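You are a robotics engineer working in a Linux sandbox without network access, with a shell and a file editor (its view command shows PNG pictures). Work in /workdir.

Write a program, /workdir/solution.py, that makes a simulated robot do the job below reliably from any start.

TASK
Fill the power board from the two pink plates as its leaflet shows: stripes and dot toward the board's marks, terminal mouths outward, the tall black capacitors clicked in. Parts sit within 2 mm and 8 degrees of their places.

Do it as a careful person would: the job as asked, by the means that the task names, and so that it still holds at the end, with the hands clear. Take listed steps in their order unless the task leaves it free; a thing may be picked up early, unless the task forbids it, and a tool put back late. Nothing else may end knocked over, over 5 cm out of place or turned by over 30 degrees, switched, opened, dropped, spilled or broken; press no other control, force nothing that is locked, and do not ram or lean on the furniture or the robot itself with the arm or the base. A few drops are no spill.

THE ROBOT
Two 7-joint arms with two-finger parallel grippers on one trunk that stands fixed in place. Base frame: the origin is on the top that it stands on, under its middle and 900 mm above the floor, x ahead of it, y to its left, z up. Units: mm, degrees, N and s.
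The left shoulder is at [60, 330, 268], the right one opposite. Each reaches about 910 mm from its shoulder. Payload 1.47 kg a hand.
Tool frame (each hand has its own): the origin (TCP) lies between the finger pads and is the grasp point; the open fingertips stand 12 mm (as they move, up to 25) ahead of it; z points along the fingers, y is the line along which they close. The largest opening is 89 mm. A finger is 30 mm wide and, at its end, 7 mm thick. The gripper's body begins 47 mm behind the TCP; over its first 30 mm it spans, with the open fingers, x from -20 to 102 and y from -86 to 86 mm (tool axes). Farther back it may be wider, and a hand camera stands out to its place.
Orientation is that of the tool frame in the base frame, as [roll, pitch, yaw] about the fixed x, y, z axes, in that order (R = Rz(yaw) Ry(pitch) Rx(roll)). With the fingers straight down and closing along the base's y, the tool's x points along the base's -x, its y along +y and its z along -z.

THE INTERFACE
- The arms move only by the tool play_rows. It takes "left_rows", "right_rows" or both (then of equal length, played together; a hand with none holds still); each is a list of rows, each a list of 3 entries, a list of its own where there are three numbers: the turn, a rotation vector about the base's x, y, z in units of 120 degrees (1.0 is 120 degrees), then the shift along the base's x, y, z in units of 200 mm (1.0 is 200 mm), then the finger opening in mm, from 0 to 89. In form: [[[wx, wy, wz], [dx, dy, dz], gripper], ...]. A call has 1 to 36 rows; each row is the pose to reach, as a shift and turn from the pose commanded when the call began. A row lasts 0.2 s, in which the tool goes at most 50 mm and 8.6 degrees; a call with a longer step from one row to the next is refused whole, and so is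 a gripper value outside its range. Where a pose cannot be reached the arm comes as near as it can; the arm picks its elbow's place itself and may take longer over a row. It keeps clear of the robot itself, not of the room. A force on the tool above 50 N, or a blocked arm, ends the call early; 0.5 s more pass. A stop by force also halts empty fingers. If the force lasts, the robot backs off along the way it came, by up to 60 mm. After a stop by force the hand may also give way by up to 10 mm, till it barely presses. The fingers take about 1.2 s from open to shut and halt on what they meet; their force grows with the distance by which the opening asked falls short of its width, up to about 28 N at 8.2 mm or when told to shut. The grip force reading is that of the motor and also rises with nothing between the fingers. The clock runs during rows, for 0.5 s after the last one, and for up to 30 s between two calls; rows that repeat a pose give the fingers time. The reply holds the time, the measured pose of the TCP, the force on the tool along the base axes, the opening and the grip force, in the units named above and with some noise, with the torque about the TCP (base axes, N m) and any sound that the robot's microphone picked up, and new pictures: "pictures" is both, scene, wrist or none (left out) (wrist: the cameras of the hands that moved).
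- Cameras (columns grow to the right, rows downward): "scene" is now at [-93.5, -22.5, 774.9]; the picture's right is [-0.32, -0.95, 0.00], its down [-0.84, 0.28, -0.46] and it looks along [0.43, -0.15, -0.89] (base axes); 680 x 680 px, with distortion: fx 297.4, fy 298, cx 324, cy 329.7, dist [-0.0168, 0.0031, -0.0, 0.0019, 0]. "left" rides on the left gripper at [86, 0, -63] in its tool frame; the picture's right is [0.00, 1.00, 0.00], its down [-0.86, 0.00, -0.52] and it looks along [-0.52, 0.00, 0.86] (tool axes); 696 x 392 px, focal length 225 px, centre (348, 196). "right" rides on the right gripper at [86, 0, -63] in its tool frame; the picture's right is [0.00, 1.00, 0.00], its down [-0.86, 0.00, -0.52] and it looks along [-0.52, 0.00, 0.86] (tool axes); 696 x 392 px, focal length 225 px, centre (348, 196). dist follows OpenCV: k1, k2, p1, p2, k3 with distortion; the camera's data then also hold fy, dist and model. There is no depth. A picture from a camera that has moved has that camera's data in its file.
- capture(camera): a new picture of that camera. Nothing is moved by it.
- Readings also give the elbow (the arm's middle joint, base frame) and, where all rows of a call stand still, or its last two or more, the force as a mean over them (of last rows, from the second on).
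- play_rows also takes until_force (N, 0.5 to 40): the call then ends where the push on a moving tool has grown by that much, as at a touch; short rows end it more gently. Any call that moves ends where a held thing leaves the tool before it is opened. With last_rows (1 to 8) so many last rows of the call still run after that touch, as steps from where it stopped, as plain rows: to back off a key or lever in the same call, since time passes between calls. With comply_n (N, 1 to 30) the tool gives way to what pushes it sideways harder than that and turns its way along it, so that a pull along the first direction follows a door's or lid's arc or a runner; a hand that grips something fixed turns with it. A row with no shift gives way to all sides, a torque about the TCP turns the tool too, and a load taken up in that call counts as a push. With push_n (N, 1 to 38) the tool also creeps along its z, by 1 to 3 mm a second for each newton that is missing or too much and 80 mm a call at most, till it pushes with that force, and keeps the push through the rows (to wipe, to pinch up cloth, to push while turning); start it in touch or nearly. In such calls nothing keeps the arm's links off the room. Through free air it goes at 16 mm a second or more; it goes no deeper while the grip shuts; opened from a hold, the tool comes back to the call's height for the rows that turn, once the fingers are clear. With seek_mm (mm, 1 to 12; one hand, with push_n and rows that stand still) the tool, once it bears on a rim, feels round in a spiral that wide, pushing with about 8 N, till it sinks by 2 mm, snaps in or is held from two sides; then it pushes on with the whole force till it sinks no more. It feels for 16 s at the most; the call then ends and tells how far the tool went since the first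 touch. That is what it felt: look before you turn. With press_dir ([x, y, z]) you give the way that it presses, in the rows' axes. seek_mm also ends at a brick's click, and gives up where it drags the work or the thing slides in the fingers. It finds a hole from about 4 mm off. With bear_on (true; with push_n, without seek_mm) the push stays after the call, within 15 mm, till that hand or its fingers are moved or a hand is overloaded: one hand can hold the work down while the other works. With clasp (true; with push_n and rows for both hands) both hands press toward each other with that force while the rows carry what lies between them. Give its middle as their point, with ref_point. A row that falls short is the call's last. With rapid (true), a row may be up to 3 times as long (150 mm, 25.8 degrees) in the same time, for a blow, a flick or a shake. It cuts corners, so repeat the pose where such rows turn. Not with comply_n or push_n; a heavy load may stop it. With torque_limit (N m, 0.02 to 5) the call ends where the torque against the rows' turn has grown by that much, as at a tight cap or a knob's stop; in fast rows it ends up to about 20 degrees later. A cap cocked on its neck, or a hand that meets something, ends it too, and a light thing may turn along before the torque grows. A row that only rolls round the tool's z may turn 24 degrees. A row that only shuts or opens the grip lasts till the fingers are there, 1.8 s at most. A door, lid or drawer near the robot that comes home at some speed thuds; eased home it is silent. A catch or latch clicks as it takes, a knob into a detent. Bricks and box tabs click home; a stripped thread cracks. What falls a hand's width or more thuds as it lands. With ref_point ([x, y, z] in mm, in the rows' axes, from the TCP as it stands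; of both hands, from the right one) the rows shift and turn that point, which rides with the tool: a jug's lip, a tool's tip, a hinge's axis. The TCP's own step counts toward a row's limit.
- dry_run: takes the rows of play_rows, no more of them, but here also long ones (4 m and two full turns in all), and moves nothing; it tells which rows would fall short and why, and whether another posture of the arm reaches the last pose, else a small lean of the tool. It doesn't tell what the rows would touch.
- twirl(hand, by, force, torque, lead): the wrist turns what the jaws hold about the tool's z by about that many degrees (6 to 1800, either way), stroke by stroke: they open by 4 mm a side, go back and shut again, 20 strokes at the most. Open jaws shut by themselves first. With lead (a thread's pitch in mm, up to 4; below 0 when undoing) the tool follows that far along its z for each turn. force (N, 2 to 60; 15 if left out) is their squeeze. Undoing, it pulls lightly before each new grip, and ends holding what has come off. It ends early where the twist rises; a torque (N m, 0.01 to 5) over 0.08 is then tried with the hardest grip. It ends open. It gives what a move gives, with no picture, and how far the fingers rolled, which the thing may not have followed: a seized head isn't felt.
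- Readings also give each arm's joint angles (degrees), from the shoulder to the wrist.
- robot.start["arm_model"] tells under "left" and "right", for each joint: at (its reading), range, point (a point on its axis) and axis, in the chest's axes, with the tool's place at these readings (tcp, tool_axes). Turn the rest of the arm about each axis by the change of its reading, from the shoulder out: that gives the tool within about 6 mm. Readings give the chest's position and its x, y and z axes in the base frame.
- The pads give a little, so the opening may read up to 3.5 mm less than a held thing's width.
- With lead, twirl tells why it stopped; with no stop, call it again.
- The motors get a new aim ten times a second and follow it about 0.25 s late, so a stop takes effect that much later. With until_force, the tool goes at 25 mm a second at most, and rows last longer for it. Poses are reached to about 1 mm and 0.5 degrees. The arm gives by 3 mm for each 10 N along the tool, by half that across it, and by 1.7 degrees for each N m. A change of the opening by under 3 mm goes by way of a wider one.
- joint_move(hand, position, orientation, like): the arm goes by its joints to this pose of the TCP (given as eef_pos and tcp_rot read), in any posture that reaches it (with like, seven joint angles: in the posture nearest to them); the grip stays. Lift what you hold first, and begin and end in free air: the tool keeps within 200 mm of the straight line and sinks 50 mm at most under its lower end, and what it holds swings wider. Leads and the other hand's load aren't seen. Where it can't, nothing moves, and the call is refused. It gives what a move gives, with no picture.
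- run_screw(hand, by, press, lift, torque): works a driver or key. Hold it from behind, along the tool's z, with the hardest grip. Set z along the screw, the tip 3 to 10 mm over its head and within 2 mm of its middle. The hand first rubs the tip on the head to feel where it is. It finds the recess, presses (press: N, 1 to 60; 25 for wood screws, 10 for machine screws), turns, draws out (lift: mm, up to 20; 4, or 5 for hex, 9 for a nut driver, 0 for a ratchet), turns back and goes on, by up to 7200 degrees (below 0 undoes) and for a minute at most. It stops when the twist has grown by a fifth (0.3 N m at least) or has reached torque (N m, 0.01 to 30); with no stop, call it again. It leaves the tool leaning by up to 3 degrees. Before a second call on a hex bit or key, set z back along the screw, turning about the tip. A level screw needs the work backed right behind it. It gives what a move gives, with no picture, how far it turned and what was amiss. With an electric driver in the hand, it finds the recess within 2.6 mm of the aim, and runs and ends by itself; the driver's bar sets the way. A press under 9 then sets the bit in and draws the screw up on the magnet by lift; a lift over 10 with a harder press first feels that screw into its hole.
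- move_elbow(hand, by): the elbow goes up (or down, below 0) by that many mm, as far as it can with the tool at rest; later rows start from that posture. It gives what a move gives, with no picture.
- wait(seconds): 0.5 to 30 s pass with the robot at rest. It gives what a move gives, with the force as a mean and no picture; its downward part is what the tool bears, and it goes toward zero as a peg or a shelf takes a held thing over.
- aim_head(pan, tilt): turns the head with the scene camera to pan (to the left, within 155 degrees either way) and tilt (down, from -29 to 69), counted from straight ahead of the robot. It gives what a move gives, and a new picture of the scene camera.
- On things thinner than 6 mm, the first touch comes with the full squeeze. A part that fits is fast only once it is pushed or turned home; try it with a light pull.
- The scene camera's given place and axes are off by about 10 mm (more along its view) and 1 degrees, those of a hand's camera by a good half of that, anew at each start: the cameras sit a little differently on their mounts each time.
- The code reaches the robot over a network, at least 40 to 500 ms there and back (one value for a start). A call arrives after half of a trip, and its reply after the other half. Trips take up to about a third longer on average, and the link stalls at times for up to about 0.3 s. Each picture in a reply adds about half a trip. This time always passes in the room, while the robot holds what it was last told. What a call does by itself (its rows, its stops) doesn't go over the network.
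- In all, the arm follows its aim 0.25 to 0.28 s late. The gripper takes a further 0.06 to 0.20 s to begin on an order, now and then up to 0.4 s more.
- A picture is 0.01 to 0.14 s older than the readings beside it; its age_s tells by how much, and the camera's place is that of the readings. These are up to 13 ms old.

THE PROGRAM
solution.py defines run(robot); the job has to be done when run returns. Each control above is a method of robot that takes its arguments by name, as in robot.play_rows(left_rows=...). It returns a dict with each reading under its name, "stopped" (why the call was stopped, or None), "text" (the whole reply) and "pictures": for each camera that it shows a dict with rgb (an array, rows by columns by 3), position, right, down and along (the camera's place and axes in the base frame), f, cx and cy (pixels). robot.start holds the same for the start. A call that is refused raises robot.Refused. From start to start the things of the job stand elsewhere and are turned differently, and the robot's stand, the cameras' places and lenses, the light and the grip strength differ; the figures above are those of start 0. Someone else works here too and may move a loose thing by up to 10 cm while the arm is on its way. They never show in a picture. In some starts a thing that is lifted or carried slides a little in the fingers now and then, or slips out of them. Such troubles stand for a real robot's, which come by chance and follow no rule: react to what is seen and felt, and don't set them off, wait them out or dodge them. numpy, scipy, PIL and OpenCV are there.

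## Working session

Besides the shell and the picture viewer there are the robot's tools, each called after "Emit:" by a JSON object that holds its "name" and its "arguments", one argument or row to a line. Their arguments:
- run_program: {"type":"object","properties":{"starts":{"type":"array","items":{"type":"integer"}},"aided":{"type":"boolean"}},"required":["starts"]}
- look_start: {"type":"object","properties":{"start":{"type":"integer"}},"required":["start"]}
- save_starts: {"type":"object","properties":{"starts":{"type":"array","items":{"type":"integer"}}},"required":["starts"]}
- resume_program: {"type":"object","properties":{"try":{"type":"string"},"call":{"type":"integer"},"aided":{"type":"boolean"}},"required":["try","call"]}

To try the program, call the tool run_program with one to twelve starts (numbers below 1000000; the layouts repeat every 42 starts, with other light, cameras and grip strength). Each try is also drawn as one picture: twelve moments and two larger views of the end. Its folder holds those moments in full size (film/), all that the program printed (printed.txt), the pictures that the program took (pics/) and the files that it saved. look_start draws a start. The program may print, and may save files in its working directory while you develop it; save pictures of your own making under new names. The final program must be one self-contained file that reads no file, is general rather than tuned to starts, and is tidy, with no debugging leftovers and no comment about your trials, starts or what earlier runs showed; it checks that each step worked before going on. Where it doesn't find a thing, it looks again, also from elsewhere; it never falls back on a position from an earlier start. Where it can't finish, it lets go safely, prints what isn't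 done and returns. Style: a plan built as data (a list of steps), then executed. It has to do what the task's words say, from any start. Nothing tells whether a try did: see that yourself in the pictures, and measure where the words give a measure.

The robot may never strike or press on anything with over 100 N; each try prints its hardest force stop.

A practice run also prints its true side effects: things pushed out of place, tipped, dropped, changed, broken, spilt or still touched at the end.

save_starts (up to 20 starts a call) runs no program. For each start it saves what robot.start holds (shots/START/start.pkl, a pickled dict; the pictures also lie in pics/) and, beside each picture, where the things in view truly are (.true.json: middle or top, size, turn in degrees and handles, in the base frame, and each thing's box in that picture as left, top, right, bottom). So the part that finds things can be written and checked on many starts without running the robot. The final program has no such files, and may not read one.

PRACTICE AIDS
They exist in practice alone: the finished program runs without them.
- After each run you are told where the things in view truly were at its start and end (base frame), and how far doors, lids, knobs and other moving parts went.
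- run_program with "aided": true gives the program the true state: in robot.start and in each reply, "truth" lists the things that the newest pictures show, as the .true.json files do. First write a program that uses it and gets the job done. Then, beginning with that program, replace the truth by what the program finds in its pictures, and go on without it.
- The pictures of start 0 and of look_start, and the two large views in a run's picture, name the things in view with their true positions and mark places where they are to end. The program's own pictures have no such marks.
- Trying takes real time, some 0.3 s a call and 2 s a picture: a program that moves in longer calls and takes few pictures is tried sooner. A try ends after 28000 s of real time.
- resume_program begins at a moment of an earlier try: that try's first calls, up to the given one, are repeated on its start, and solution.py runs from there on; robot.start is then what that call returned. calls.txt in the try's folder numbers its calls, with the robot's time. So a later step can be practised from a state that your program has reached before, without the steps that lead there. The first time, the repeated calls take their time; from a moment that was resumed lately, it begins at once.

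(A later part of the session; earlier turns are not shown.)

```bash
cd /workdir; cat src/d_parts.py src/e_board.py src/f_fit.py
```

```text
# ---------------------------------------------------------------- the parts

class Solid:
    """A convex prism: an outline drawn counter-clockwise, from `low` to `high` along the third axis of `frame`.

    Only `crisp` solids have edges to measure by; `tone` is 1 or -1 for a mark brighter or darker than all round it.
    """

    def __init__(self, outline, low, high, colour, frame=np.eye(3), crisp=True, tone=0):
        outline, n = np.asarray(outline, float), len(outline)
        sides = np.roll(outline, -1, axis=0) - outline
        outward = np.c_[sides[:, 1], -sides[:, 0], np.zeros(n)] / np.linalg.norm(sides, axis=1)[:, None]
        self.corners = np.vstack([np.c_[outline, np.full(n, level)] for level in (low, high)]) @ frame.T
        self.normals = np.vstack([outward, -Z, Z]) @ frame.T
        self.offsets = np.sum(self.normals * self.corners[[*range(n), 0, n]], axis=1)
        self.colour, self.tone = colour, tone
        # Rows of two corners and the two faces that meet between them.
        edges = [(n + k, n + (k + 1) % n, k, n + 1) for k in range(n)]
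        if high - low > 0.5:
            edges += [(k, (k + 1) % n, k, n) for k in range(n)] + [(k, n + k, k, (k - 1) % n) for k in range(n)]
        self.edges = np.array(edges if crisp else [], int).reshape(-1, 4)

    def placed(self, pose):
        solid = copy(self)
        solid.corners, solid.normals = to_world(pose, self.corners), self.normals @ pose[1].T
        solid.offsets = self.offsets + solid.normals @ pose[0]
        return solid

    def entry(self, origin, rays):
        """The multiple of each ray at which it enters the solid; infinite where it misses."""
        pace = rays @ self.normals.T
        reach = (self.offsets - self.normals @ origin) / np.where(np.abs(pace) < 1e-9, 1e-9, pace)
        enters = np.where(pace < 0, reach, -np.inf).max(axis=-1)
        leaves = np.where(pace >= 0, reach, np.inf).min(axis=-1)
        return np.where((enters < leaves) & (enters > 0), enters, np.inf)


def rect(width, depth, u=0.0, v=0.0):
    return np.array([(-1, -1), (1, -1), (1, 1), (-1, 1)]) * (width / 2, depth / 2) + (u, v)


def arc(radius, angles):
    return radius * np.c_[np.cos(np.radians(angles)), np.sin(np.radians(angles))]


def disc(radius, u=0.0, v=0.0, sides=28):
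    return arc(radius, np.arange(sides) * 360 / sides) + (u, v)


def mark(outline, level, colour, **options):
    return Solid(outline, level - 0.1, level + 0.05, colour, **options)


FRONT = np.array([X, Z, -Y]).T


def bridge_solids():
    return [Solid(rect(18.3, 18.3), 0, 10.2, "black"), mark(disc(2.65, -5, -5, 12), 10.2, "red", tone=1),
            mark(rect(14, 2.6, 0, 4), 10.2, "white", crisp=False)]


def terminal_solids(colour, ways):
    solids = [Solid(rect(10 * ways - 0.65, 13.5), 0, 18.1, colour)]
    for u in (np.arange(ways) - (ways - 1) / 2) * 10:
        screw = mark(disc(2.75, u, 1.05, 12), 18.1, "white", crisp=colour != "grey")
        solids += [screw, mark(rect(5.2, 3.8, u, 7.7), 6.75, "dark", frame=FRONT, tone=-1)]
    return solids


def relay_solids():
    return [Solid(rect(28.2, 12.4), 0, 20.2, "orange"), mark(rect(4, 11, -10.5), 20.2, "black", tone=-1)]


def fuse_solids():
    return [Solid(disc(6.9), 0, 17.9, "black"), Solid(disc(6.0), 17.9, 25.0, "brown"),
            mark(rect(10.5, 1.3), 25.0, "black", tone=-1)]


def can_solids(colour, radius, height, lid):
    stripe = np.vstack([arc(radius + 0.2, np.linspace(-35, 35, 5)), arc(lid + 0.5, [35, -35])])
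    return [Solid(disc(radius), 0, height, colour), Solid(stripe, 0, height + 0.1, "white"),
            mark(disc(lid), height + 0.1, "white", tone=1)]


def transformer_solids():
    return [Solid(rect(42.8, 36.25), 0, 20.8, "blue"), Solid(rect(30.3, 26.5), 20.8, 32.2, "blue"),
            mark(rect(26.3, 9.2, 0, -6.9), 32.2, "white", tone=1)]


def choke_solids():
    solids = [Solid(rect(27.4, 17.6), 0, 2.6, "black")]
    for angle in range(0, 360, 30):
        frame = rot_y(angle)
        wound = 30 < angle % 180 < 150
        along, across = 16 * frame[2, 0], 16 * frame[2, 2]
        solids.append(Solid(disc(4.5 + 0.6 * wound, 0, across + 9.5, 10), along - 3.6, along + 3.6,
                            "copper" if wound else "yellow", frame=frame @ np.array([Y, Z, X]).T, crisp=False))
    return solids


def regulator_solids():
    comb = [(rect(1.3, 13.6, u, 1.1), "steel") for u in np.linspace(-16.75, 16.75, 7)]
    comb.append((rect(34.8, 2.2, 0, -6.8), "mirror"))
    return ([Solid(outline, 0, 37.4, colour, crisp=False) for outline, colour in comb]
            + [mark(outline, 37.4, colour, tone=1) for outline, colour in comb]
            + [Solid(rect(9.4, 4.1, 0, -9.95), 9.8, 19.1, "black")])


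PIN_LENGTH = 6.3


@dataclass
class Span:
    """Two opposite faces to grip: their distance, half their length, the heights between which they are gripped."""
    width: float
    half: float
    low: float
    high: float
    wider: tuple = None     # ranges of a piece that stands out beyond them


@dataclass(eq=False)
class Kind:
    """A kind of part. Its frame lies in the middle of its underside, turned as the board's frame when it is set."""
    name: str
    solids: list
    pins: list
    places: list
    spans: dict             # by the direction in the part's frame along which the fingers close
    two_way: bool = False   # may be set turned by half a turn
    clicks: bool = False
    pointer: tuple = None   # of a round part: points on the mark that tells its turn, and the mark's tone

    def __post_init__(self):
        corners = np.vstack([solid.corners for solid in self.solids])
        self.ranges = np.c_[corners.min(axis=0), corners.max(axis=0)]
        self.middle = self.ranges.mean(axis=1)
        self.tips = np.array([(u, v, -PIN_LENGTH) for u, v in self.pins])
        self.round = self.pointer is not None
        body = box_points(*self.ranges, spacing=7.0)
        if self.round:
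            body[:, :2] *= np.minimum(1, self.ranges[1, 1] / np.hypot(*body[:, :2].T).clip(1))[:, None]
        self.hull = np.vstack([body, self.tips])


@dataclass(eq=False)
class Part:
    kind: Kind
    pose: tuple
    sure: bool = True       # which way round it is
    place: tuple = None     # on the board, once it is set

    @property
    def solids(self):
        return self.kind.solids

    @property
    def middle(self):
        return to_world(self.pose, self.kind.middle)

    @property
    def upright(self):
        return self.pose[1][2, 2] > 0.9


@dataclass
class Assembly:
    """Solids that move as one."""
    solids: list
    pose: tuple


def pin_pair(half):
    return [(-half, 0), (half, 0)]


def round_spans(diameter, low, high):
    return {direction: Span(diameter, 0, low, high) for direction in (90, 60, 120, 0, 30, 150)}


FILM = Kind("film capacitor", [Solid(rect(25.5, 10.5), 0, 18.2, "yellow")], pin_pair(11.25), [(-84, -28), (-40, -28)],
            {90: Span(11, 13, 4, 18), 0: Span(26, 5, 4, 18)}, two_way=True)
BRIDGE = Kind("bridge rectifier", bridge_solids(), list(product((-6, 6), (-6, 6))), [(-42, 8)],
              {90: Span(19, 9, 2, 10), 0: Span(19, 9, 2, 10)})
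MAINS = Kind("mains terminal", terminal_solids("grey", 3), pin_pair(10), [(-70, -64)],
             {90: Span(14, 14, 4, 18), 0: Span(30, 7, 4, 18)})
TERMINAL = Kind("output terminal", terminal_solids("green", 2), pin_pair(5), [(22, -64), (76, -64)],
                {90: Span(14, 10, 4, 18), 0: Span(20, 7, 4, 18)})
RELAY = Kind("output relay", relay_solids(), [(-11, 3.75), (-11, -3.75), (10, 0)], [(22, -28), (76, -28)],
             {90: Span(13, 14, 4, 20), 0: Span(29, 6, 4, 20)})
FILTER = Kind("filter capacitor", can_solids("purple", 7.9, 24.2, 5.65), pin_pair(3.75), [(-4, 8), (29, 8), (62, 8)],
              round_spans(16, 6, 24), pointer=(np.c_[arc(7, np.arange(-36, 37, 3)), np.full(25, 24.2)], 1))
FUSE = Kind("fuse holder", fuse_solids(), pin_pair(3.75), [(94, 8)], round_spans(14, 5, 17), two_way=True,
            pointer=(np.c_[np.linspace(-4.5, 4.5, 13), np.zeros(13), np.full(13, 25.0)], -1))
TRANSFORMER = Kind("transformer", transformer_solids(), [(-7.5, 12.5), (7.5, 12.5), (-15, -12.5), (15, -12.5)],
                   [(-76, 52)], {90: Span(37, 21, 5, 21), 0: Span(44, 18, 5, 21)})
CHOKE = Kind("ring choke", choke_solids(), list(product((-10, 10), (-6, 6))), [(-84, 8)],
             {90: Span(11, 12, 8, 28, ((-14, 14), (-9, 9), (0, 4))), 0: Span(28, 3, 10, 22)}, two_way=True)
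REGULATOR = Kind("regulator", regulator_solids(), pin_pair(12.7), [(82, 52)],
                 {0: Span(35, 8, 15, 37), 90: Span(16, 17, 15, 37, ((-6, 6), (-13, -8), (0, 27)))})
SNAP_IN = Kind("snap-in capacitor", can_solids("black", 12.25, 39.6, 8.9), pin_pair(5), [(-14, 52), (30, 52)],
               round_spans(25, 15, 39), clicks=True,
               pointer=(np.c_[arc(11, np.arange(-36, 37, 3)), np.full(25, 39.6)], 1))
# In the order of the leaflet's steps.
KINDS = (FILM, BRIDGE, MAINS, TERMINAL, RELAY, FILTER, FUSE, TRANSFORMER, CHOKE, REGULATOR, SNAP_IN)


def rest_pose(kind, up, spot, yaw):
    """A part's pose on a level surface, with its middle over `spot` and the direction `up` of its frame on top.

    A part on its side points with its pins toward `yaw`.
    """
    first = X if abs(up[2]) > 0.5 else -Z
    rotation = rot_z(yaw) @ np.array([first, np.cross(up, first), up])
    depth = kind.ranges[1, 1] if kind.round and abs(up[2]) < 0.5 else -(kind.hull @ up).min()
    return spot - (rotation @ kind.middle) * (1, 1, 0) + Z * depth, rotation


def rest_ups(kind):
    """The directions of a part's frame that can be on top when it rests on a level surface."""
    sides = [rot_z(angle)[:, 0] for angle in range(0, 360, 60 if kind.round else 90)]
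    return sides + [-Z] + [Z] * (len(kind.pins) > 2)


# ---------------------------------------------------------------- finding the board

BOARD_HEIGHT = 19.0
PADS = np.array([(place[0] + u, place[1] + v, 0) for kind in KINDS for place in kind.places for u, v in kind.pins])


@lru_cache(maxsize=None)
def pad_templates(step):
    """A solder pad, a dark hole in a bright ring, as cameras of different sharpness show it."""
    radius = np.linalg.norm(grid(6.0, 6.0, step), axis=-1)
    ring = np.where(radius < 1.2, 0, np.where(radius < 2.4, 1, 0.15)).astype(np.float32)
    cut = round(3.0 / step)
    return [cv2.GaussianBlur(ring, (0, 0), blur / step)[cut:-cut, cut:-cut] for blur in (0.4, 0.65, 0.85)]


def pad_likeness(view, pixels, step):
    grey = view.sample(pixels).mean(axis=2)
    return np.max([cv2.matchTemplate(grey, template, cv2.TM_CCOEFF_NORMED) for template in pad_templates(step)], axis=0)


def spot_board(view, height):
    """The rough pose of the board anywhere in the picture, by the pattern of its pads; or None."""
    points = grid(230, 260, 0.5) + view.on_level(view.centre, height)
    match, points = pad_likeness(view, view.project(points), 0.5), points[6:-6, 6:-6]
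    peaks = (match == cv2.dilate(match, np.ones((9, 9)))) & (match > 0.7) & view.inside(view.project(points), 4)
    spots = points[peaks][np.argsort(-match[peaks])[:100], :2]
    if len(spots) < 6:
        return None
    best = (0, None, None)
    for yaw, scale in product(np.arange(0, 360, 1.5), (0.94, 0.97, 1.0, 1.03, 1.06)):
        middles = spots[:, None] - scale * (PADS @ rot_z(yaw).T)[None, :, :2]
        cells = np.floor((middles - middles.min(axis=(0, 1))) / 2.5).astype(int)
        votes = np.zeros(cells.max(axis=(0, 1)) + 2, np.float32)
        np.add.at(votes, (cells[..., 0], cells[..., 1]), 1)
        votes = votes[1:, 1:] + votes[:-1, 1:] + votes[1:, :-1] + votes[:-1, :-1]
        if votes.max() > best[0]:
            offset = cells - np.unravel_index(votes.argmax(), votes.shape)
            best = (votes.max(), yaw, np.nonzero(np.all((offset >= 0) & (offset <= 1), axis=-1)))
    count, yaw, (spot, pad) = best
    if count < max(6, 0.3 * min(len(spots), len(PADS))):
        return None
    seen = view.project(np.c_[spots[spot], np.full(len(spot), height)])
    middle = np.median(spots[spot] - (PADS[pad] @ rot_z(yaw).T)[:, :2], axis=0)
    fit = least_squares(lambda x: (view.project(to_world(flat_pose(*x), PADS[pad])) - seen).ravel(),
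                        [*middle, height, yaw], loss="soft_l1")
    return flat_pose(*fit.x)


def find_pads(view, board, search=2.0):
    """Which pads show near where the board's pose puts them, and at which pixels."""
    step = 0.2
    patch = grid(3.0 + search, 3.0 + search, step)
    found, pixels = [], []
    for index, pad in enumerate(PADS):
        where = view.project(to_world(board, pad + patch))
        if not view.inside(where).all():
            continue
        match = pad_likeness(view, where, step)
        row, col = np.unravel_index(match.argmax(), match.shape)
        if match[row, col] > 0.8 and 0 < min(row, col) and max(row, col) < len(match) - 1:
            fine = np.array([col + peak_offset(*match[row, col - 1:col + 2]),
                             row + peak_offset(*match[row - 1:row + 2, col])]) - len(match) // 2
            found.append(index)
            pixels.append(view.project(to_world(board, pad + np.r_[fine * step, 0])))
    return np.array(found, int), np.array(pixels).reshape(-1, 2)


def calibrate(camera, sightings, board):
    """Fit the camera's mount and the board's pose to (view, pad numbers, pixels); gives the pose and the misfit."""
    def misfit(x):
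        camera.error = x[3:]
        pose = flat_pose(x[0], x[1], BOARD_HEIGHT, x[2])
        seen = [(view.project(to_world(pose, PADS[pads])) - pixels).ravel() for view, pads, pixels in sightings]
        return np.concatenate(seen + [x[3:] / CAMERA_DOUBT * 0.5])

    x = least_squares(misfit, np.r_[board[0][:2], yaw_of(board[1]), camera.error], loss="soft_l1", f_scale=0.5).x
    return flat_pose(x[0], x[1], BOARD_HEIGHT, x[2]), float(np.std(misfit(x)[:-7]))


def track_board(view, board):
    """The board's pose in this view, starting from a pose within 2 mm; None if too few pads agree."""
    pads, pixels = find_pads(view, board)
    if len(pads) < 4:
        return None
    start = np.r_[board[0][:2], BOARD_HEIGHT, yaw_of(board[1])]

    def misfit(x):
        seen = (view.project(to_world(flat_pose(*x), PADS[pads])) - pixels).ravel()
        return np.r_[seen, (x - start) * [0.05, 0.05, 1.0, 1.0]]

    fit = least_squares(misfit, start, loss="soft_l1", f_scale=0.3)
    agree = np.linalg.norm(misfit(fit.x)[:-4].reshape(-1, 2), axis=1) < 0.7
    return flat_pose(*fit.x) if agree.sum() >= max(4, 0.6 * len(pads)) else None


# ---------------------------------------------------------------- measuring a part by its edges

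@lru_cache(maxsize=None)
def finger_solids(opening):
    return [Solid(rect(x[1] - x[0], y[1] - y[0], np.mean(x), np.mean(y)), *z, "black")
            for x, y, z in finger_boxes(opening)]


def covered(view, points, others):
    """Which points the fingers or other parts hide from the camera."""
    hidden = np.zeros(len(points), bool)
    eye, middle = view.pose[0], points.mean(axis=0)
    near = [(part.solids, part.pose) for part in others if rod_distance(part.pose[0][None], eye, middle, 0)[0] < 80]
    for solids, pose in [(finger_solids(round(view.opening, 1)), view.tool)] + near:
        origin = to_local(pose, eye)
        rays = to_local(pose, points) - origin
        for solid in solids:
            hidden |= solid.entry(origin, rays) < 1
    return hidden


def edge_samples(view, solids, pose, others):
    """Rows for points along a part's visible edges: the point and the edge's direction in its frame, and the tone."""
    eye = to_local(pose, view.pose[0])
    spacing = 1.5 * length(eye) / view.focal
    rows = []
    for solid in solids:
        facing = solid.normals @ eye > solid.offsets
        for first, second, one, other in solid.edges:
            crease = solid.normals[one] @ solid.normals[other] < 0.7
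            if facing[one] != facing[other] or (crease and facing[one]):
                way = solid.corners[second] - solid.corners[first]
                count = max(1, int(length(way) / spacing))
                shares = ((np.arange(count) + 0.5) / count)[slice(1, -1) if count > 3 else slice(None)]
                rows += [[*(solid.corners[first] + share * way), *(way / length(way)), solid.tone] for share in shares]
    rows = np.array(rows)
    rays = rows[:, :3] - eye
    depth = np.min([solid.entry(eye, rays) for solid in solids], axis=0)
    shown = depth > 1 - 0.5 / np.linalg.norm(rays, axis=1)
    world = to_world(pose, rows[:, :3])
    return rows[shown & view.inside(view.project(world), 6) & ~covered(view, world, others)]


def match_edges(view, pose, samples, search):
    """For each edge point the nearest edge in the picture: its pixel, the normal, and whether there is one."""
    points, directions, tones = samples[:, :3], samples[:, 3:6], samples[:, 6:7]
    pixels = view.project(to_world(pose, points))
    along = view.project(to_world(pose, points + directions)) - pixels
    along /= np.maximum(np.linalg.norm(along, axis=1, keepdims=True), 1e-6)
    normals = along[:, ::-1] * (1, -1)
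    steps = np.arange(-search - 0.75, search + 0.76, 0.25)
    line = pixels[:, None] + steps[None, :, None] * normals[:, None]
    profile = sum(view.sample(line + side * along[:, None]) for side in (-1, 0, 1)) / 3
    rise = profile[:, 4:] - profile[:, :-4]
    change = np.linalg.norm(rise, axis=2) * (rise.sum(axis=2) * tones >= 0)
    inner, steps = change[:, 1:-1], steps[3:-3]
    peaks = (inner >= change[:, :-2]) & (inner > change[:, 2:]) & (inner > 0.035 * view.rgb.mean())
    best = np.where(peaks, inner * np.exp(-(steps / search) ** 2), 0).argmax(axis=1)
    rows = np.arange(len(points))
    offset = steps[best] + 0.25 * peak_offset(*(change[rows, best + k] for k in range(3))).clip(-1, 1)
    return pixels + offset[:, None] * normals, normals, peaks[rows, best]


STANDING = np.array([5, 5, 0.02, 0.05, 0.05, 15])
WIDE_SEARCH = (4, 2.5, 1.5, 1.5)


def fit_part(views, part, doubt, others=(), axes=None, searches=WIDE_SEARCH):
    """Refine a part's pose, which is off by about `doubt` in shift and turn along `axes` (its own, if none).

    Gives the pose and the share of its visible edges that the pictures bear out.
    """
    axes = part.pose[1] if axes is None else axes

    def moved(x):
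        return part.pose[0] + axes @ x[:3], rot_vec(axes @ x[3:]) @ part.pose[1]

    def misfit(x):
        pose = moved(x)
        return np.concatenate([np.sum((view.project(to_world(pose, points)) - pixels) * normals, axis=1)
                               for view, points, pixels, normals in matches])

    change = np.zeros(6)
    for search in searches:
        matches, count = [], 0
        for view in views:
            samples = edge_samples(view, part.solids, moved(change), others)
            if len(samples):
                pixels, normals, found = match_edges(view, moved(change), samples, search)
                matches.append((view, samples[found, :3], pixels[found], normals[found]))
                count += len(samples)
        if count < 12:
            return part.pose, 0.0
        for scale in (search / 2, search / 3, search / 3):
            off = misfit(change)
            slope = np.array([misfit(change + 0.01 * unit) - off for unit in np.eye(6)]).T / 0.01
            weighted = slope.T / (1 + (off / scale) ** 2)
            change = change - np.linalg.solve(weighted @ slope + np.diag(doubt ** -2.0), weighted @ off + change / doubt ** 2)
    return moved(change), np.sum(np.abs(misfit(change)) < 0.8) / count
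```

```bash
cd /workdir; cat src/f_look.py src/g_arm.py src/h_hold.py
```

```text
# ---------------------------------------------------------------- recognising parts by their colours

def portrait(kind, eye, step):
    """A part as seen from `eye` in its frame: points, their colours, and 1 for those on it, -1 for a rim round it."""
    middle, reach = kind.ranges.mean(axis=1), length(np.ptp(kind.ranges, axis=1)) / 2 + 5
    axes = np.linalg.svd((eye - middle)[None])[2][::-1]
    rays = grid(reach, reach, step) @ axes + middle - eye
    entries = np.array([solid.entry(eye, rays) for solid in kind.solids])
    depth, shown = entries.min(axis=0), entries.argmin(axis=0)
    gap, (rows, cols) = distance_transform_edt(np.isinf(depth), step, return_indices=True)
    colours = np.array([list(COLOURS).index(solid.colour) for solid in kind.solids])[shown[rows, cols]]
    keep = (gap == 0) | ((gap > 1.2) & (gap < 4))
    return (eye + rays * depth[rows, cols][..., None])[keep], colours[keep], np.where(gap == 0, 1, -1)[keep]


@lru_cache(maxsize=None)
def sketch(kind, direction):
    """A portrait cut down to random points, every third of which is on the rim."""
    points, colours, signs = portrait(kind, np.array(direction) / length(direction) * 170 + Z * 15, 1.2)
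    wanted = np.tile([1, 1, -1], 80)
    chosen, random = np.zeros(len(wanted), int), np.random.default_rng(0)
    for sign in (1, -1):
        pool = random.permutation(np.flatnonzero(signs == sign))
        chosen[wanted == sign] = np.resize(pool, np.sum(wanted == sign))
    return points[chosen], colours[chosen], wanted


def likeness(views, kind, rotation, places, count):
    """For each place, how much the pictures look as if the part were there, up to 1."""
    total, seen = np.zeros((2, len(places), 2))
    for view in views:
        toward = (view.pose[0] - places) @ rotation - Z * 15
        directions = np.round(3 * toward / np.linalg.norm(toward, axis=1, keepdims=True))
        _, firsts, groups = np.unique(directions @ (1, 8, 64), return_index=True, return_inverse=True)
        for group, first in enumerate(firsts):
            points, colours, signs = (array[:count] for array in sketch(kind, tuple(directions[first])))
            fits, free = view.colour_at(places[groups == group, None] + points @ rotation.T, colours)
            sides = np.c_[signs > 0, signs < 0].astype(np.float32)
            total[groups == group] += fits @ sides
            seen[groups == group] += free @ sides
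    return (total / np.maximum(seen, 0.4 * len(views) * count * np.array([2, 1]) / 3)) @ (1, -0.7)


def shown_area(views, part, others):
    """The area in mm2, summed over the pictures, in which the part shows its own colours; and that in plain view."""
    matching = plain = 0.0
    for view in views:
        points, colours, signs = portrait(part.kind, to_local(part.pose, view.pose[0]), 0.5)
        points, colours = to_world(part.pose, points[signs > 0]), colours[signs > 0]
        fits, free = view.colour_at(points, colours)
        free = free * ~covered(view, points, others)
        matching, plain = matching + fits @ free / 4, plain + free.sum() / 4
    return matching, plain


def best_pose(views, kind, rotations, places, count):
    scores = np.array([likeness(views, kind, rotation, places, count) for rotation in rotations])
    turn, place = np.unravel_index(scores.argmax(), scores.shape)
    return (places[place], rotations[turn]), scores.max()


def find_parts(views, places, wanted):
    """The parts of the wanted kinds that stand on any of the places."""
    guesses = []
    for kind in set(wanted):
        scores = np.max([likeness(views, kind, rot_z(yaw), places, 60) for yaw in range(0, 180, 30)], axis=0)
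        for _ in range(wanted.count(kind) + 1):
            if scores.max() < 0.35:
                break
            spot = places[scores.argmax()]
            scores[np.linalg.norm(places - spot, axis=1) < 18] = 0
            pose, score = best_pose(views, kind, [rot_z(yaw) for yaw in range(0, 360, 15)],
                                    spot + grid(3, 3, 1).reshape(-1, 3), 240)
            guesses.append((score, Part(kind, pose)))
    parts = []
    for score, part in sorted(guesses, key=lambda guess: -guess[0]):
        apart = all(length(part.pose[0] - other.pose[0]) > 24 for other in parts)
        if score > 0.5 and apart and sum(other.kind is part.kind for other in parts) < wanted.count(part.kind):
            parts.append(part)
    return parts


def spun_to_mark(views, part):
    """A round part's pose, turned about its axis to where its mark shows best."""
    points, tone = part.kind.pointer
    turns = np.arange(0, 360, 2)
    spun = np.array([to_world(turned(part.pose, turn), points) for turn in turns])
    light = sum(np.log(view.sample(view.project(spun)).mean(axis=2).clip(5)).mean(axis=1) for view in views)
    return turned(part.pose, turns[np.argmax(tone * light)])


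def measure_standing(views, part, others):
    """Measure a standing part and tell its way round by its marks.

    Gives the share of its edges that the pictures bear out, and by how much (mm2) that way round fits best.
    """
    def fitted(pose, searches):
        return fit_part(views, Part(part.kind, pose), STANDING, others, searches=searches)

    pose, share = fitted(part.pose, WIDE_SEARCH)
    if share < 0.65:
        starts = [shifted(turned(part.pose, turn), part.pose[1] @ (0, v, 0))
                  for turn, v in product((0, -12, 12, 180, 168, 192), (0, -3, 3))]
        pose, share = max((fitted(start, WIDE_SEARCH) for start in starts), key=lambda fit: fit[1])
    if part.kind.pointer:
        pose = spun_to_mark(views, Part(part.kind, pose))
    ways = []
    for turn in (0,) if part.kind.two_way else (0, 90, 180, 270) if part.kind is BRIDGE else (0, 180):
        way, share = fitted(turned(pose, turn), WIDE_SEARCH[1:])
        matching, plain = shown_area(views, Part(part.kind, way), others)
        ways.append((matching - plain + 300 * share, way, share))
    ways.sort(key=lambda item: -item[0])
    evidence, part.pose, share = ways[0]
    return share, evidence - ways[1][0] if len(ways) > 1 else np.inf


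def outline_of(points, level):
    """The pose of the least level rectangle round the points, with x along its long side, and its half sides."""
    middle, sides, yaw = cv2.minAreaRect(points[:, :2].astype(np.float32))
    return flat_pose(*middle, level, yaw + 90 * (sides[0] < sides[1])), np.array([max(sides), min(sides)]) / 2


def patches(view, mask, level, least):
    """The poses of the patches of the bench that a picture's mask marks, larger than `least` mm2, largest first."""
    points = grid(210, 500, 4) + (240, -170, level)
    pixels = view.project(points).astype(np.float32)
    marked = cv2.remap(mask.astype(np.uint8), pixels[..., 0], pixels[..., 1], cv2.INTER_NEAREST)
    marked = cv2.morphologyEx(cv2.morphologyEx(marked, cv2.MORPH_OPEN, np.ones((2, 2))), cv2.MORPH_CLOSE, np.ones((5, 5)))
    count, labels = cv2.connectedComponents(marked)
    found = sorted((points[labels == label] for label in range(1, count)), key=len, reverse=True)
    return [outline_of(patch, level)[0] for patch in found if len(patch) * 16 > least]


def plate_outline(views, middle):
    """The pose and half sides of the top of the pink plate that lies round `middle`."""
    points = grid(160, 160, 1.5) + middle
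    fits, free = np.array([view.colour_at(points, 0) for view in views]).sum(axis=0)
    pink = cv2.morphologyEx((fits > 0.7 * np.maximum(free, 1)).astype(np.uint8), cv2.MORPH_OPEN, np.ones((3, 3)))
    count, labels = cv2.connectedComponents(cv2.morphologyEx(pink, cv2.MORPH_CLOSE, np.ones((13, 13))))
    if count < 2:
        raise Trouble("a pink plate is not where it was seen")
    return outline_of(points[labels == 1 + np.bincount(labels.ravel())[1:].argmax()], middle[2])


def best_border(view, poses, reach, trait):
    """Of the poses, the one along whose y axis, over `reach`, a trait of the colours' logarithms rises most with x."""
    lines = np.array([to_world(pose, np.linspace(*reach, 60)[:, None] * Y) for pose in poses])
    sides = [view.project(lines + side * np.array([pose[1][:, 0] for pose in poses])[:, None]) for side in (-3, 3)]
    before, after = (np.log(view.sample(pixels).clip(0) + 15) @ trait for pixels in sides)
    rise = np.median((after - before) * view.inside(sides[0]) * view.inside(sides[1]), axis=1)
    near_best = rise > 0.8 * rise.max()
    return np.median([np.r_[pose[0], yaw_of(pose[1])] for pose in poses], axis=0, overwrite_input=True) if False else (np.mean([np.r_[pose[0], yaw_of(pose[1])] for pose, good in zip(poses, near_best) if good], axis=0), rise.max())


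# ---------------------------------------------------------------- moving an arm

WIDE_OPEN = 88.0
PINS_FREE = 11.0


def lift_offset(rotation, height, slant):
    """Straight up till the pins are free, and from there on either so or, with `slant`, back along the fingers."""
    return Z * height + slant * max(0, height - PINS_FREE) * rotation[:, 2] / min(rotation[2, 2], -0.6) * (1, 1, 0)


class Arm:
    """One arm: its latest readings, the pose last commanded, and its camera."""

    def __init__(self, robot, hand, furniture):
        self.robot, self.hand, self.furniture, self.camera = robot, hand, furniture, Camera()
        self.read(robot.start)
        self.aim, self.grip = self.pose, WIDE_OPEN
        self.load = None

    def read(self, reply):
        def value(name):
            return np.array(reply[f"{self.hand}_{name}"], float)

        self.reply = reply
        self.pose = value("eef_pos"), Rotation.from_euler("xyz", value("tcp_rot"), degrees=True).as_matrix()
        self.joints, self.opening = value("joint angles"), float(value("grip_width"))
        self.force = value("mean force" if f"{self.hand}_mean force" in reply else "wrist_force")

    def rows_to(self, pose, grip, step):
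        shift, turn = pose[0] - self.aim[0], turn_between(self.aim[1], pose[1])
        count = int(np.clip(np.ceil(max(length(shift) / step, length(turn) / 6)), 1, 30))
        return [[(turn * k / count / 120).tolist(), (shift * k / count / 200).tolist(), float(grip)]
                for k in range(1, count + 1)]

    def move(self, pose=None, grip=None, step=20.0, rest=0, **options):
        """Go straight to the pose, `step` mm a row, and rest there for some rows; gives why it stopped, or None."""
        pose, self.grip = self.aim if pose is None else pose, self.grip if grip is None else grip
        rows = self.rows_to(pose, self.grip, step)
        self.read(self.robot.play_rows(**{f"{self.hand}_rows": rows + rows[-1:] * rest}, **options))
        stopped, way = self.reply["stopped"], pose[0] - self.aim[0]
        if stopped and "row's line" in stopped:
            self.aim = self.aim[0] + way * ((self.pose[0] - self.aim[0]) @ way) / (way @ way), pose[1]
        elif stopped or "measured one" in self.reply["text"]:
            self.aim = self.pose
        else:
            self.aim = pose
        return stopped

    def glide(self, pose, **options):
        """A straight move through free air that has to arrive."""
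        stopped = self.move(pose, **options)
        if stopped or length(self.pose[0] - pose[0]) > 6:
            raise Trouble(f"the {self.hand} arm did not arrive ({stopped or 'it fell short'})")

    def rest(self, seconds=0.5):
        self.read(self.robot.wait(seconds=seconds))

    def swing(self, pose, joints):
        angles = Rotation.from_matrix(pose[1]).as_euler("xyz", degrees=True)
        self.read(self.robot.joint_move(hand=self.hand, position=pose[0].tolist(), orientation=angles.tolist(),
                                        like=joints.tolist()))
        self.aim = self.pose if self.reply["stopped"] else pose
        return self.reply["stopped"]

    def relax(self):
        """Make the pose that the tool has the commanded one."""
        try:
            self.swing(self.pose, self.joints)
        except self.robot.Refused:
            self.aim = self.pose

    def rise(self):
        """Back away from the bench: upward, and along the fingers where furniture is in the way."""
        self.relax()
        start, points = self.aim, to_world(self.aim, hand_points(self.opening, self.load))
        height = TALLEST_THING + 10 - points[:, 2].min()
        if height > 0:
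            ends = [lift_offset(start[1], height, slant) for slant in (False, True)]
            self.move(shifted(start, Z * min(height, PINS_FREE)), step=4)
            end = max(ends, key=lambda shift: gap(self.furniture, points + shift))
            self.move(shifted(start, end), step=12)

    def course(self, blocks):
        return Course(self.hand, self.opening, self.load, self.furniture, blocks)

    def travel(self, choices, blocks=BENCH_TOP):
        """Go to one of the postures by the joints, on a way that is clear of the furniture and the blocks."""
        for goal in islice(choices, 4):
            stops = self.course(blocks).route(self.joints, goal)
            try:
                for stop in stops or ():
                    for joints in split_leg(self.hand, self.joints, stop):
                        if self.swing(tool_pose(self.hand, joints), joints):
                            raise Trouble(f"the {self.hand} arm was stopped on its way ({self.reply['stopped']})")
            except self.robot.Refused:
                continue
            if stops:
                return
        raise NoWay(f"the {self.hand} arm has no free way")

    def go_to(self, pose):
        course = self.course(BENCH_TOP)
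        self.travel(joints for joints in postures(self.hand, pose, self.joints) if course.leeway(joints) > 2)

    def look(self):
        picture = self.robot.capture(camera=self.hand)["pictures"][self.hand]
        return View(picture, self.pose, self.opening, self.camera)

    def look_at(self, target, distance, heading, lean):
        """Take a picture with the target in the middle of it."""
        rotation = pointing_down(heading, lean)
        self.go_to((target - rotation @ (CAMERA_MOUNT[0] + CAMERA_MOUNT[1][:, 2] * distance), rotation))
        return self.look()


# ---------------------------------------------------------------- choosing how to hold a part

HOVER = 60.0
FINGER_PLAYS = (4.0, 2.0)


def block_of(part):
    return Block(part.pose, part.kind.ranges - [(0, 0), (0, 0), (PIN_LENGTH, 0)], part.kind.round)


@dataclass
class Room:
    """What a hand has to mind: furniture, surfaces, things on them, and (hand, tool pose) pairs that failed."""
    furniture: list
    floors: list
    things: list
    barred: list


@dataclass
class Hold:
    """A way to hold a part: the tool's pose in the part's frame, and the fingers' width on it and when open."""
    tool: tuple
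    width: float
    opening: float
    cost: float


@dataclass
class Way:
    """A free way down to a tool pose, along the fingers or not, and the arm's posture where it begins."""
    slant: bool
    joints: np.ndarray
    cost: float


@dataclass
class Move:
    """A hand that takes a part from one pose to another with one hold."""
    hand: str
    hold: Hold
    start: tuple
    target: tuple
    cost: float


def tilt_cost(rotation, up):
    """How far the tool is from pointing down; the hand can lean farther with its camera on the high side."""
    x, y, z = up @ rotation
    lean, tilt = np.degrees([np.arctan2(-x, -z), np.arcsin(np.clip(y, -1, 1))])
    return abs(lean) / 20 + abs(tilt) / 10 if -67 < lean < 37 and abs(tilt) < 32 else np.inf


def tool_turns(kind, ups):
    """The tool's orientations in the part's frame that suit it with either direction on top, the best first."""
    spans = list(kind.spans.items())
    for up in ups:
        if kind.round and abs(up[2]) < 0.7:
            spans = [(np.degrees(np.arctan2(up[1], up[0])) + 90 + roll, kind.spans[0]) for roll in (0, 15, -15, 30, -30)]
            break
    turns = []
    for (rank, (closing, span)), side, lean in product(enumerate(spans), (90, -90), range(-180, 180, 5)):
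        rotation = pointing_down(closing + side, lean)
        turns.append((rank / (2 if kind.round else 1) + sum(tilt_cost(rotation, up) for up in ups), span, rotation))
    return sorted((turn for turn in turns if turn[0] < np.inf), key=lambda turn: turn[0])


@lru_cache(maxsize=None)
def fingertip_points(width, opening):
    points = np.vstack([finger_points(round(width)), finger_points(round(opening))])
    return points[points[:, 2] > fingertip_reach(width) - 30]


def holds_with(span, rotation, ends, room):
    """Holds with the tool turned so, that leave the fingers room at both ends: the best, and one to either side."""
    across = np.cross(Z, rotation[:, 1])
    face = np.array([a * across + z * Z for a, z in product(np.linspace(-span.half, span.half, 9),
                                                            np.linspace(span.low, span.high, 13))]) @ rotation
    middle = face.mean(axis=0)
    xs, zs = (axis.ravel() for axis in np.meshgrid(np.arange(-21, 22, 3), np.arange(-15, 24)))
    tips = middle + np.c_[xs, 0 * xs, zs]
    behind = tips[:, None] - face
    share = np.mean((np.abs(behind[..., 0]) < 14.5) & (behind[..., 2] > 0.4) & (behind[..., 2] < 40), axis=1)
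    costs = 6 * (share.max() - share) + np.abs(xs) / 7 + zs / 50
    usable = share > 0.17
    places = (tips - Z * fingertip_reach(span.width)) @ rotation.T
    for play in FINGER_PLAYS:
        opening = span.width + 2 * play
        points = places[usable, None] + fingertip_points(span.width, opening) @ rotation.T
        free = np.zeros(len(tips))
        free[usable] = np.min([gap(room.floors + room.things, to_world(end, points)) for end in ends], axis=0)
        if span.wider:
            free[usable] *= box_distance(points, span.wider).min(axis=1) > 0.5
        total = np.where(free > 1.1, costs + np.maximum(0, 3 - free) / 2 + (FINGER_PLAYS[0] - play), np.inf)
        best = {np.argmin(np.where(side, total, np.inf)) for side in (usable, xs > 5, xs < -5)}
        holds = [Hold((places[k], rotation), span.width, opening, total[k]) for k in best if total[k] < np.inf]
        if holds:
            return sorted(holds, key=lambda hold: hold.cost)
    return []


def carrying_height(points, blocks):
    """How far a hand's load has to rise to be free of the blocks round it, and no farther."""
    around = np.vstack([points + shift for shift in np.c_[disc(28, sides=8), np.zeros(8)]])
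    return next((height for height in range(24, int(HOVER), 3) if gap(blocks, around + Z * height) > 9), HOVER)


def ways_to(hand, tool, opening, load, room, near=None, arriving=True, height=HOVER):
    """Free ways down to a tool pose from that height over it."""
    if any(hand == other and length(tool[0] - pose[0]) < 10 and angle_between(tool[1], pose[1]) < 12
           for other, pose in room.barred):
        return
    points, cargo = to_world(tool, hand_points(opening)), to_world(tool, load)
    for slant in (False, True) if tool[1][2, 2] > -0.995 else (False,):
        hover = lift_offset(tool[1], height, slant)
        offsets = np.array([0 * Z, Z * PINS_FREE / 2, *np.linspace(Z * PINS_FREE, hover, 6)])[:, None]
        if gap(room.furniture, np.vstack([points, points + hover])) < 5:
            continue
        space = gap(room.floors + room.things, points + offsets).min()
        if space < 0.7 or ((arriving or slant) and gap(room.things, cargo + offsets[0 if arriving else 3:]).min() < 0.5):
            continue
        for upper in postures(hand, shifted(tool, hover), near):
            lower = follow(hand, upper, tool) if arm_clearance(hand, upper, opening, load, room.furniture) > 5 else None
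            if (lower is not None and arm_clearance(hand, lower, opening, load, room.furniture) > 5
                    and link_gap(hand, lower, room.floors + room.things) > 5):
                yield Way(slant, upper, strain(hand, upper))


def best_move(kind, starts, targets, room, hands, limit=np.inf):
    """The best way to take a part from one of `starts` to one of `targets` that costs less than `limit`, or None.

    Either list holds poses that are alike for the fingers, with the same side on top.
    """
    def first_way(hand, hold, poses, near, arriving):
        load = to_local(hold.tool, kind.hull)
        ways = ((pose, way) for pose in poses
                for way in ways_to(hand, compose(pose, hold.tool), hold.opening, load, room, near, arriving))
        return next(ways, (None, None))

    best, ends = None, (starts[0], targets[0])
    for turn_cost, span, rotation in tool_turns(kind, [end[1][2] for end in ends]):
        if turn_cost > limit:
            break
        for hold, (order, hand) in product(holds_with(span, rotation, ends, room), enumerate(hands)):
            least = turn_cost + hold.cost + 4 * order
            if least > limit or (len(starts) > len(targets) and not first_way(hand, hold, targets, None, True)[1]):
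                continue
            start, first = first_way(hand, hold, starts, None, False)
            target, last = first_way(hand, hold, targets, first.joints, True) if first else (None, None)
            if last:
                cost = least + (first.cost + last.cost) / 2 + np.abs(first.joints - last.joints).max() / 150
                if best is None or cost < best.cost:
                    best, limit = Move(hand, hold, start, target, cost), min(limit, cost - 2, least + 2)
    return best
```

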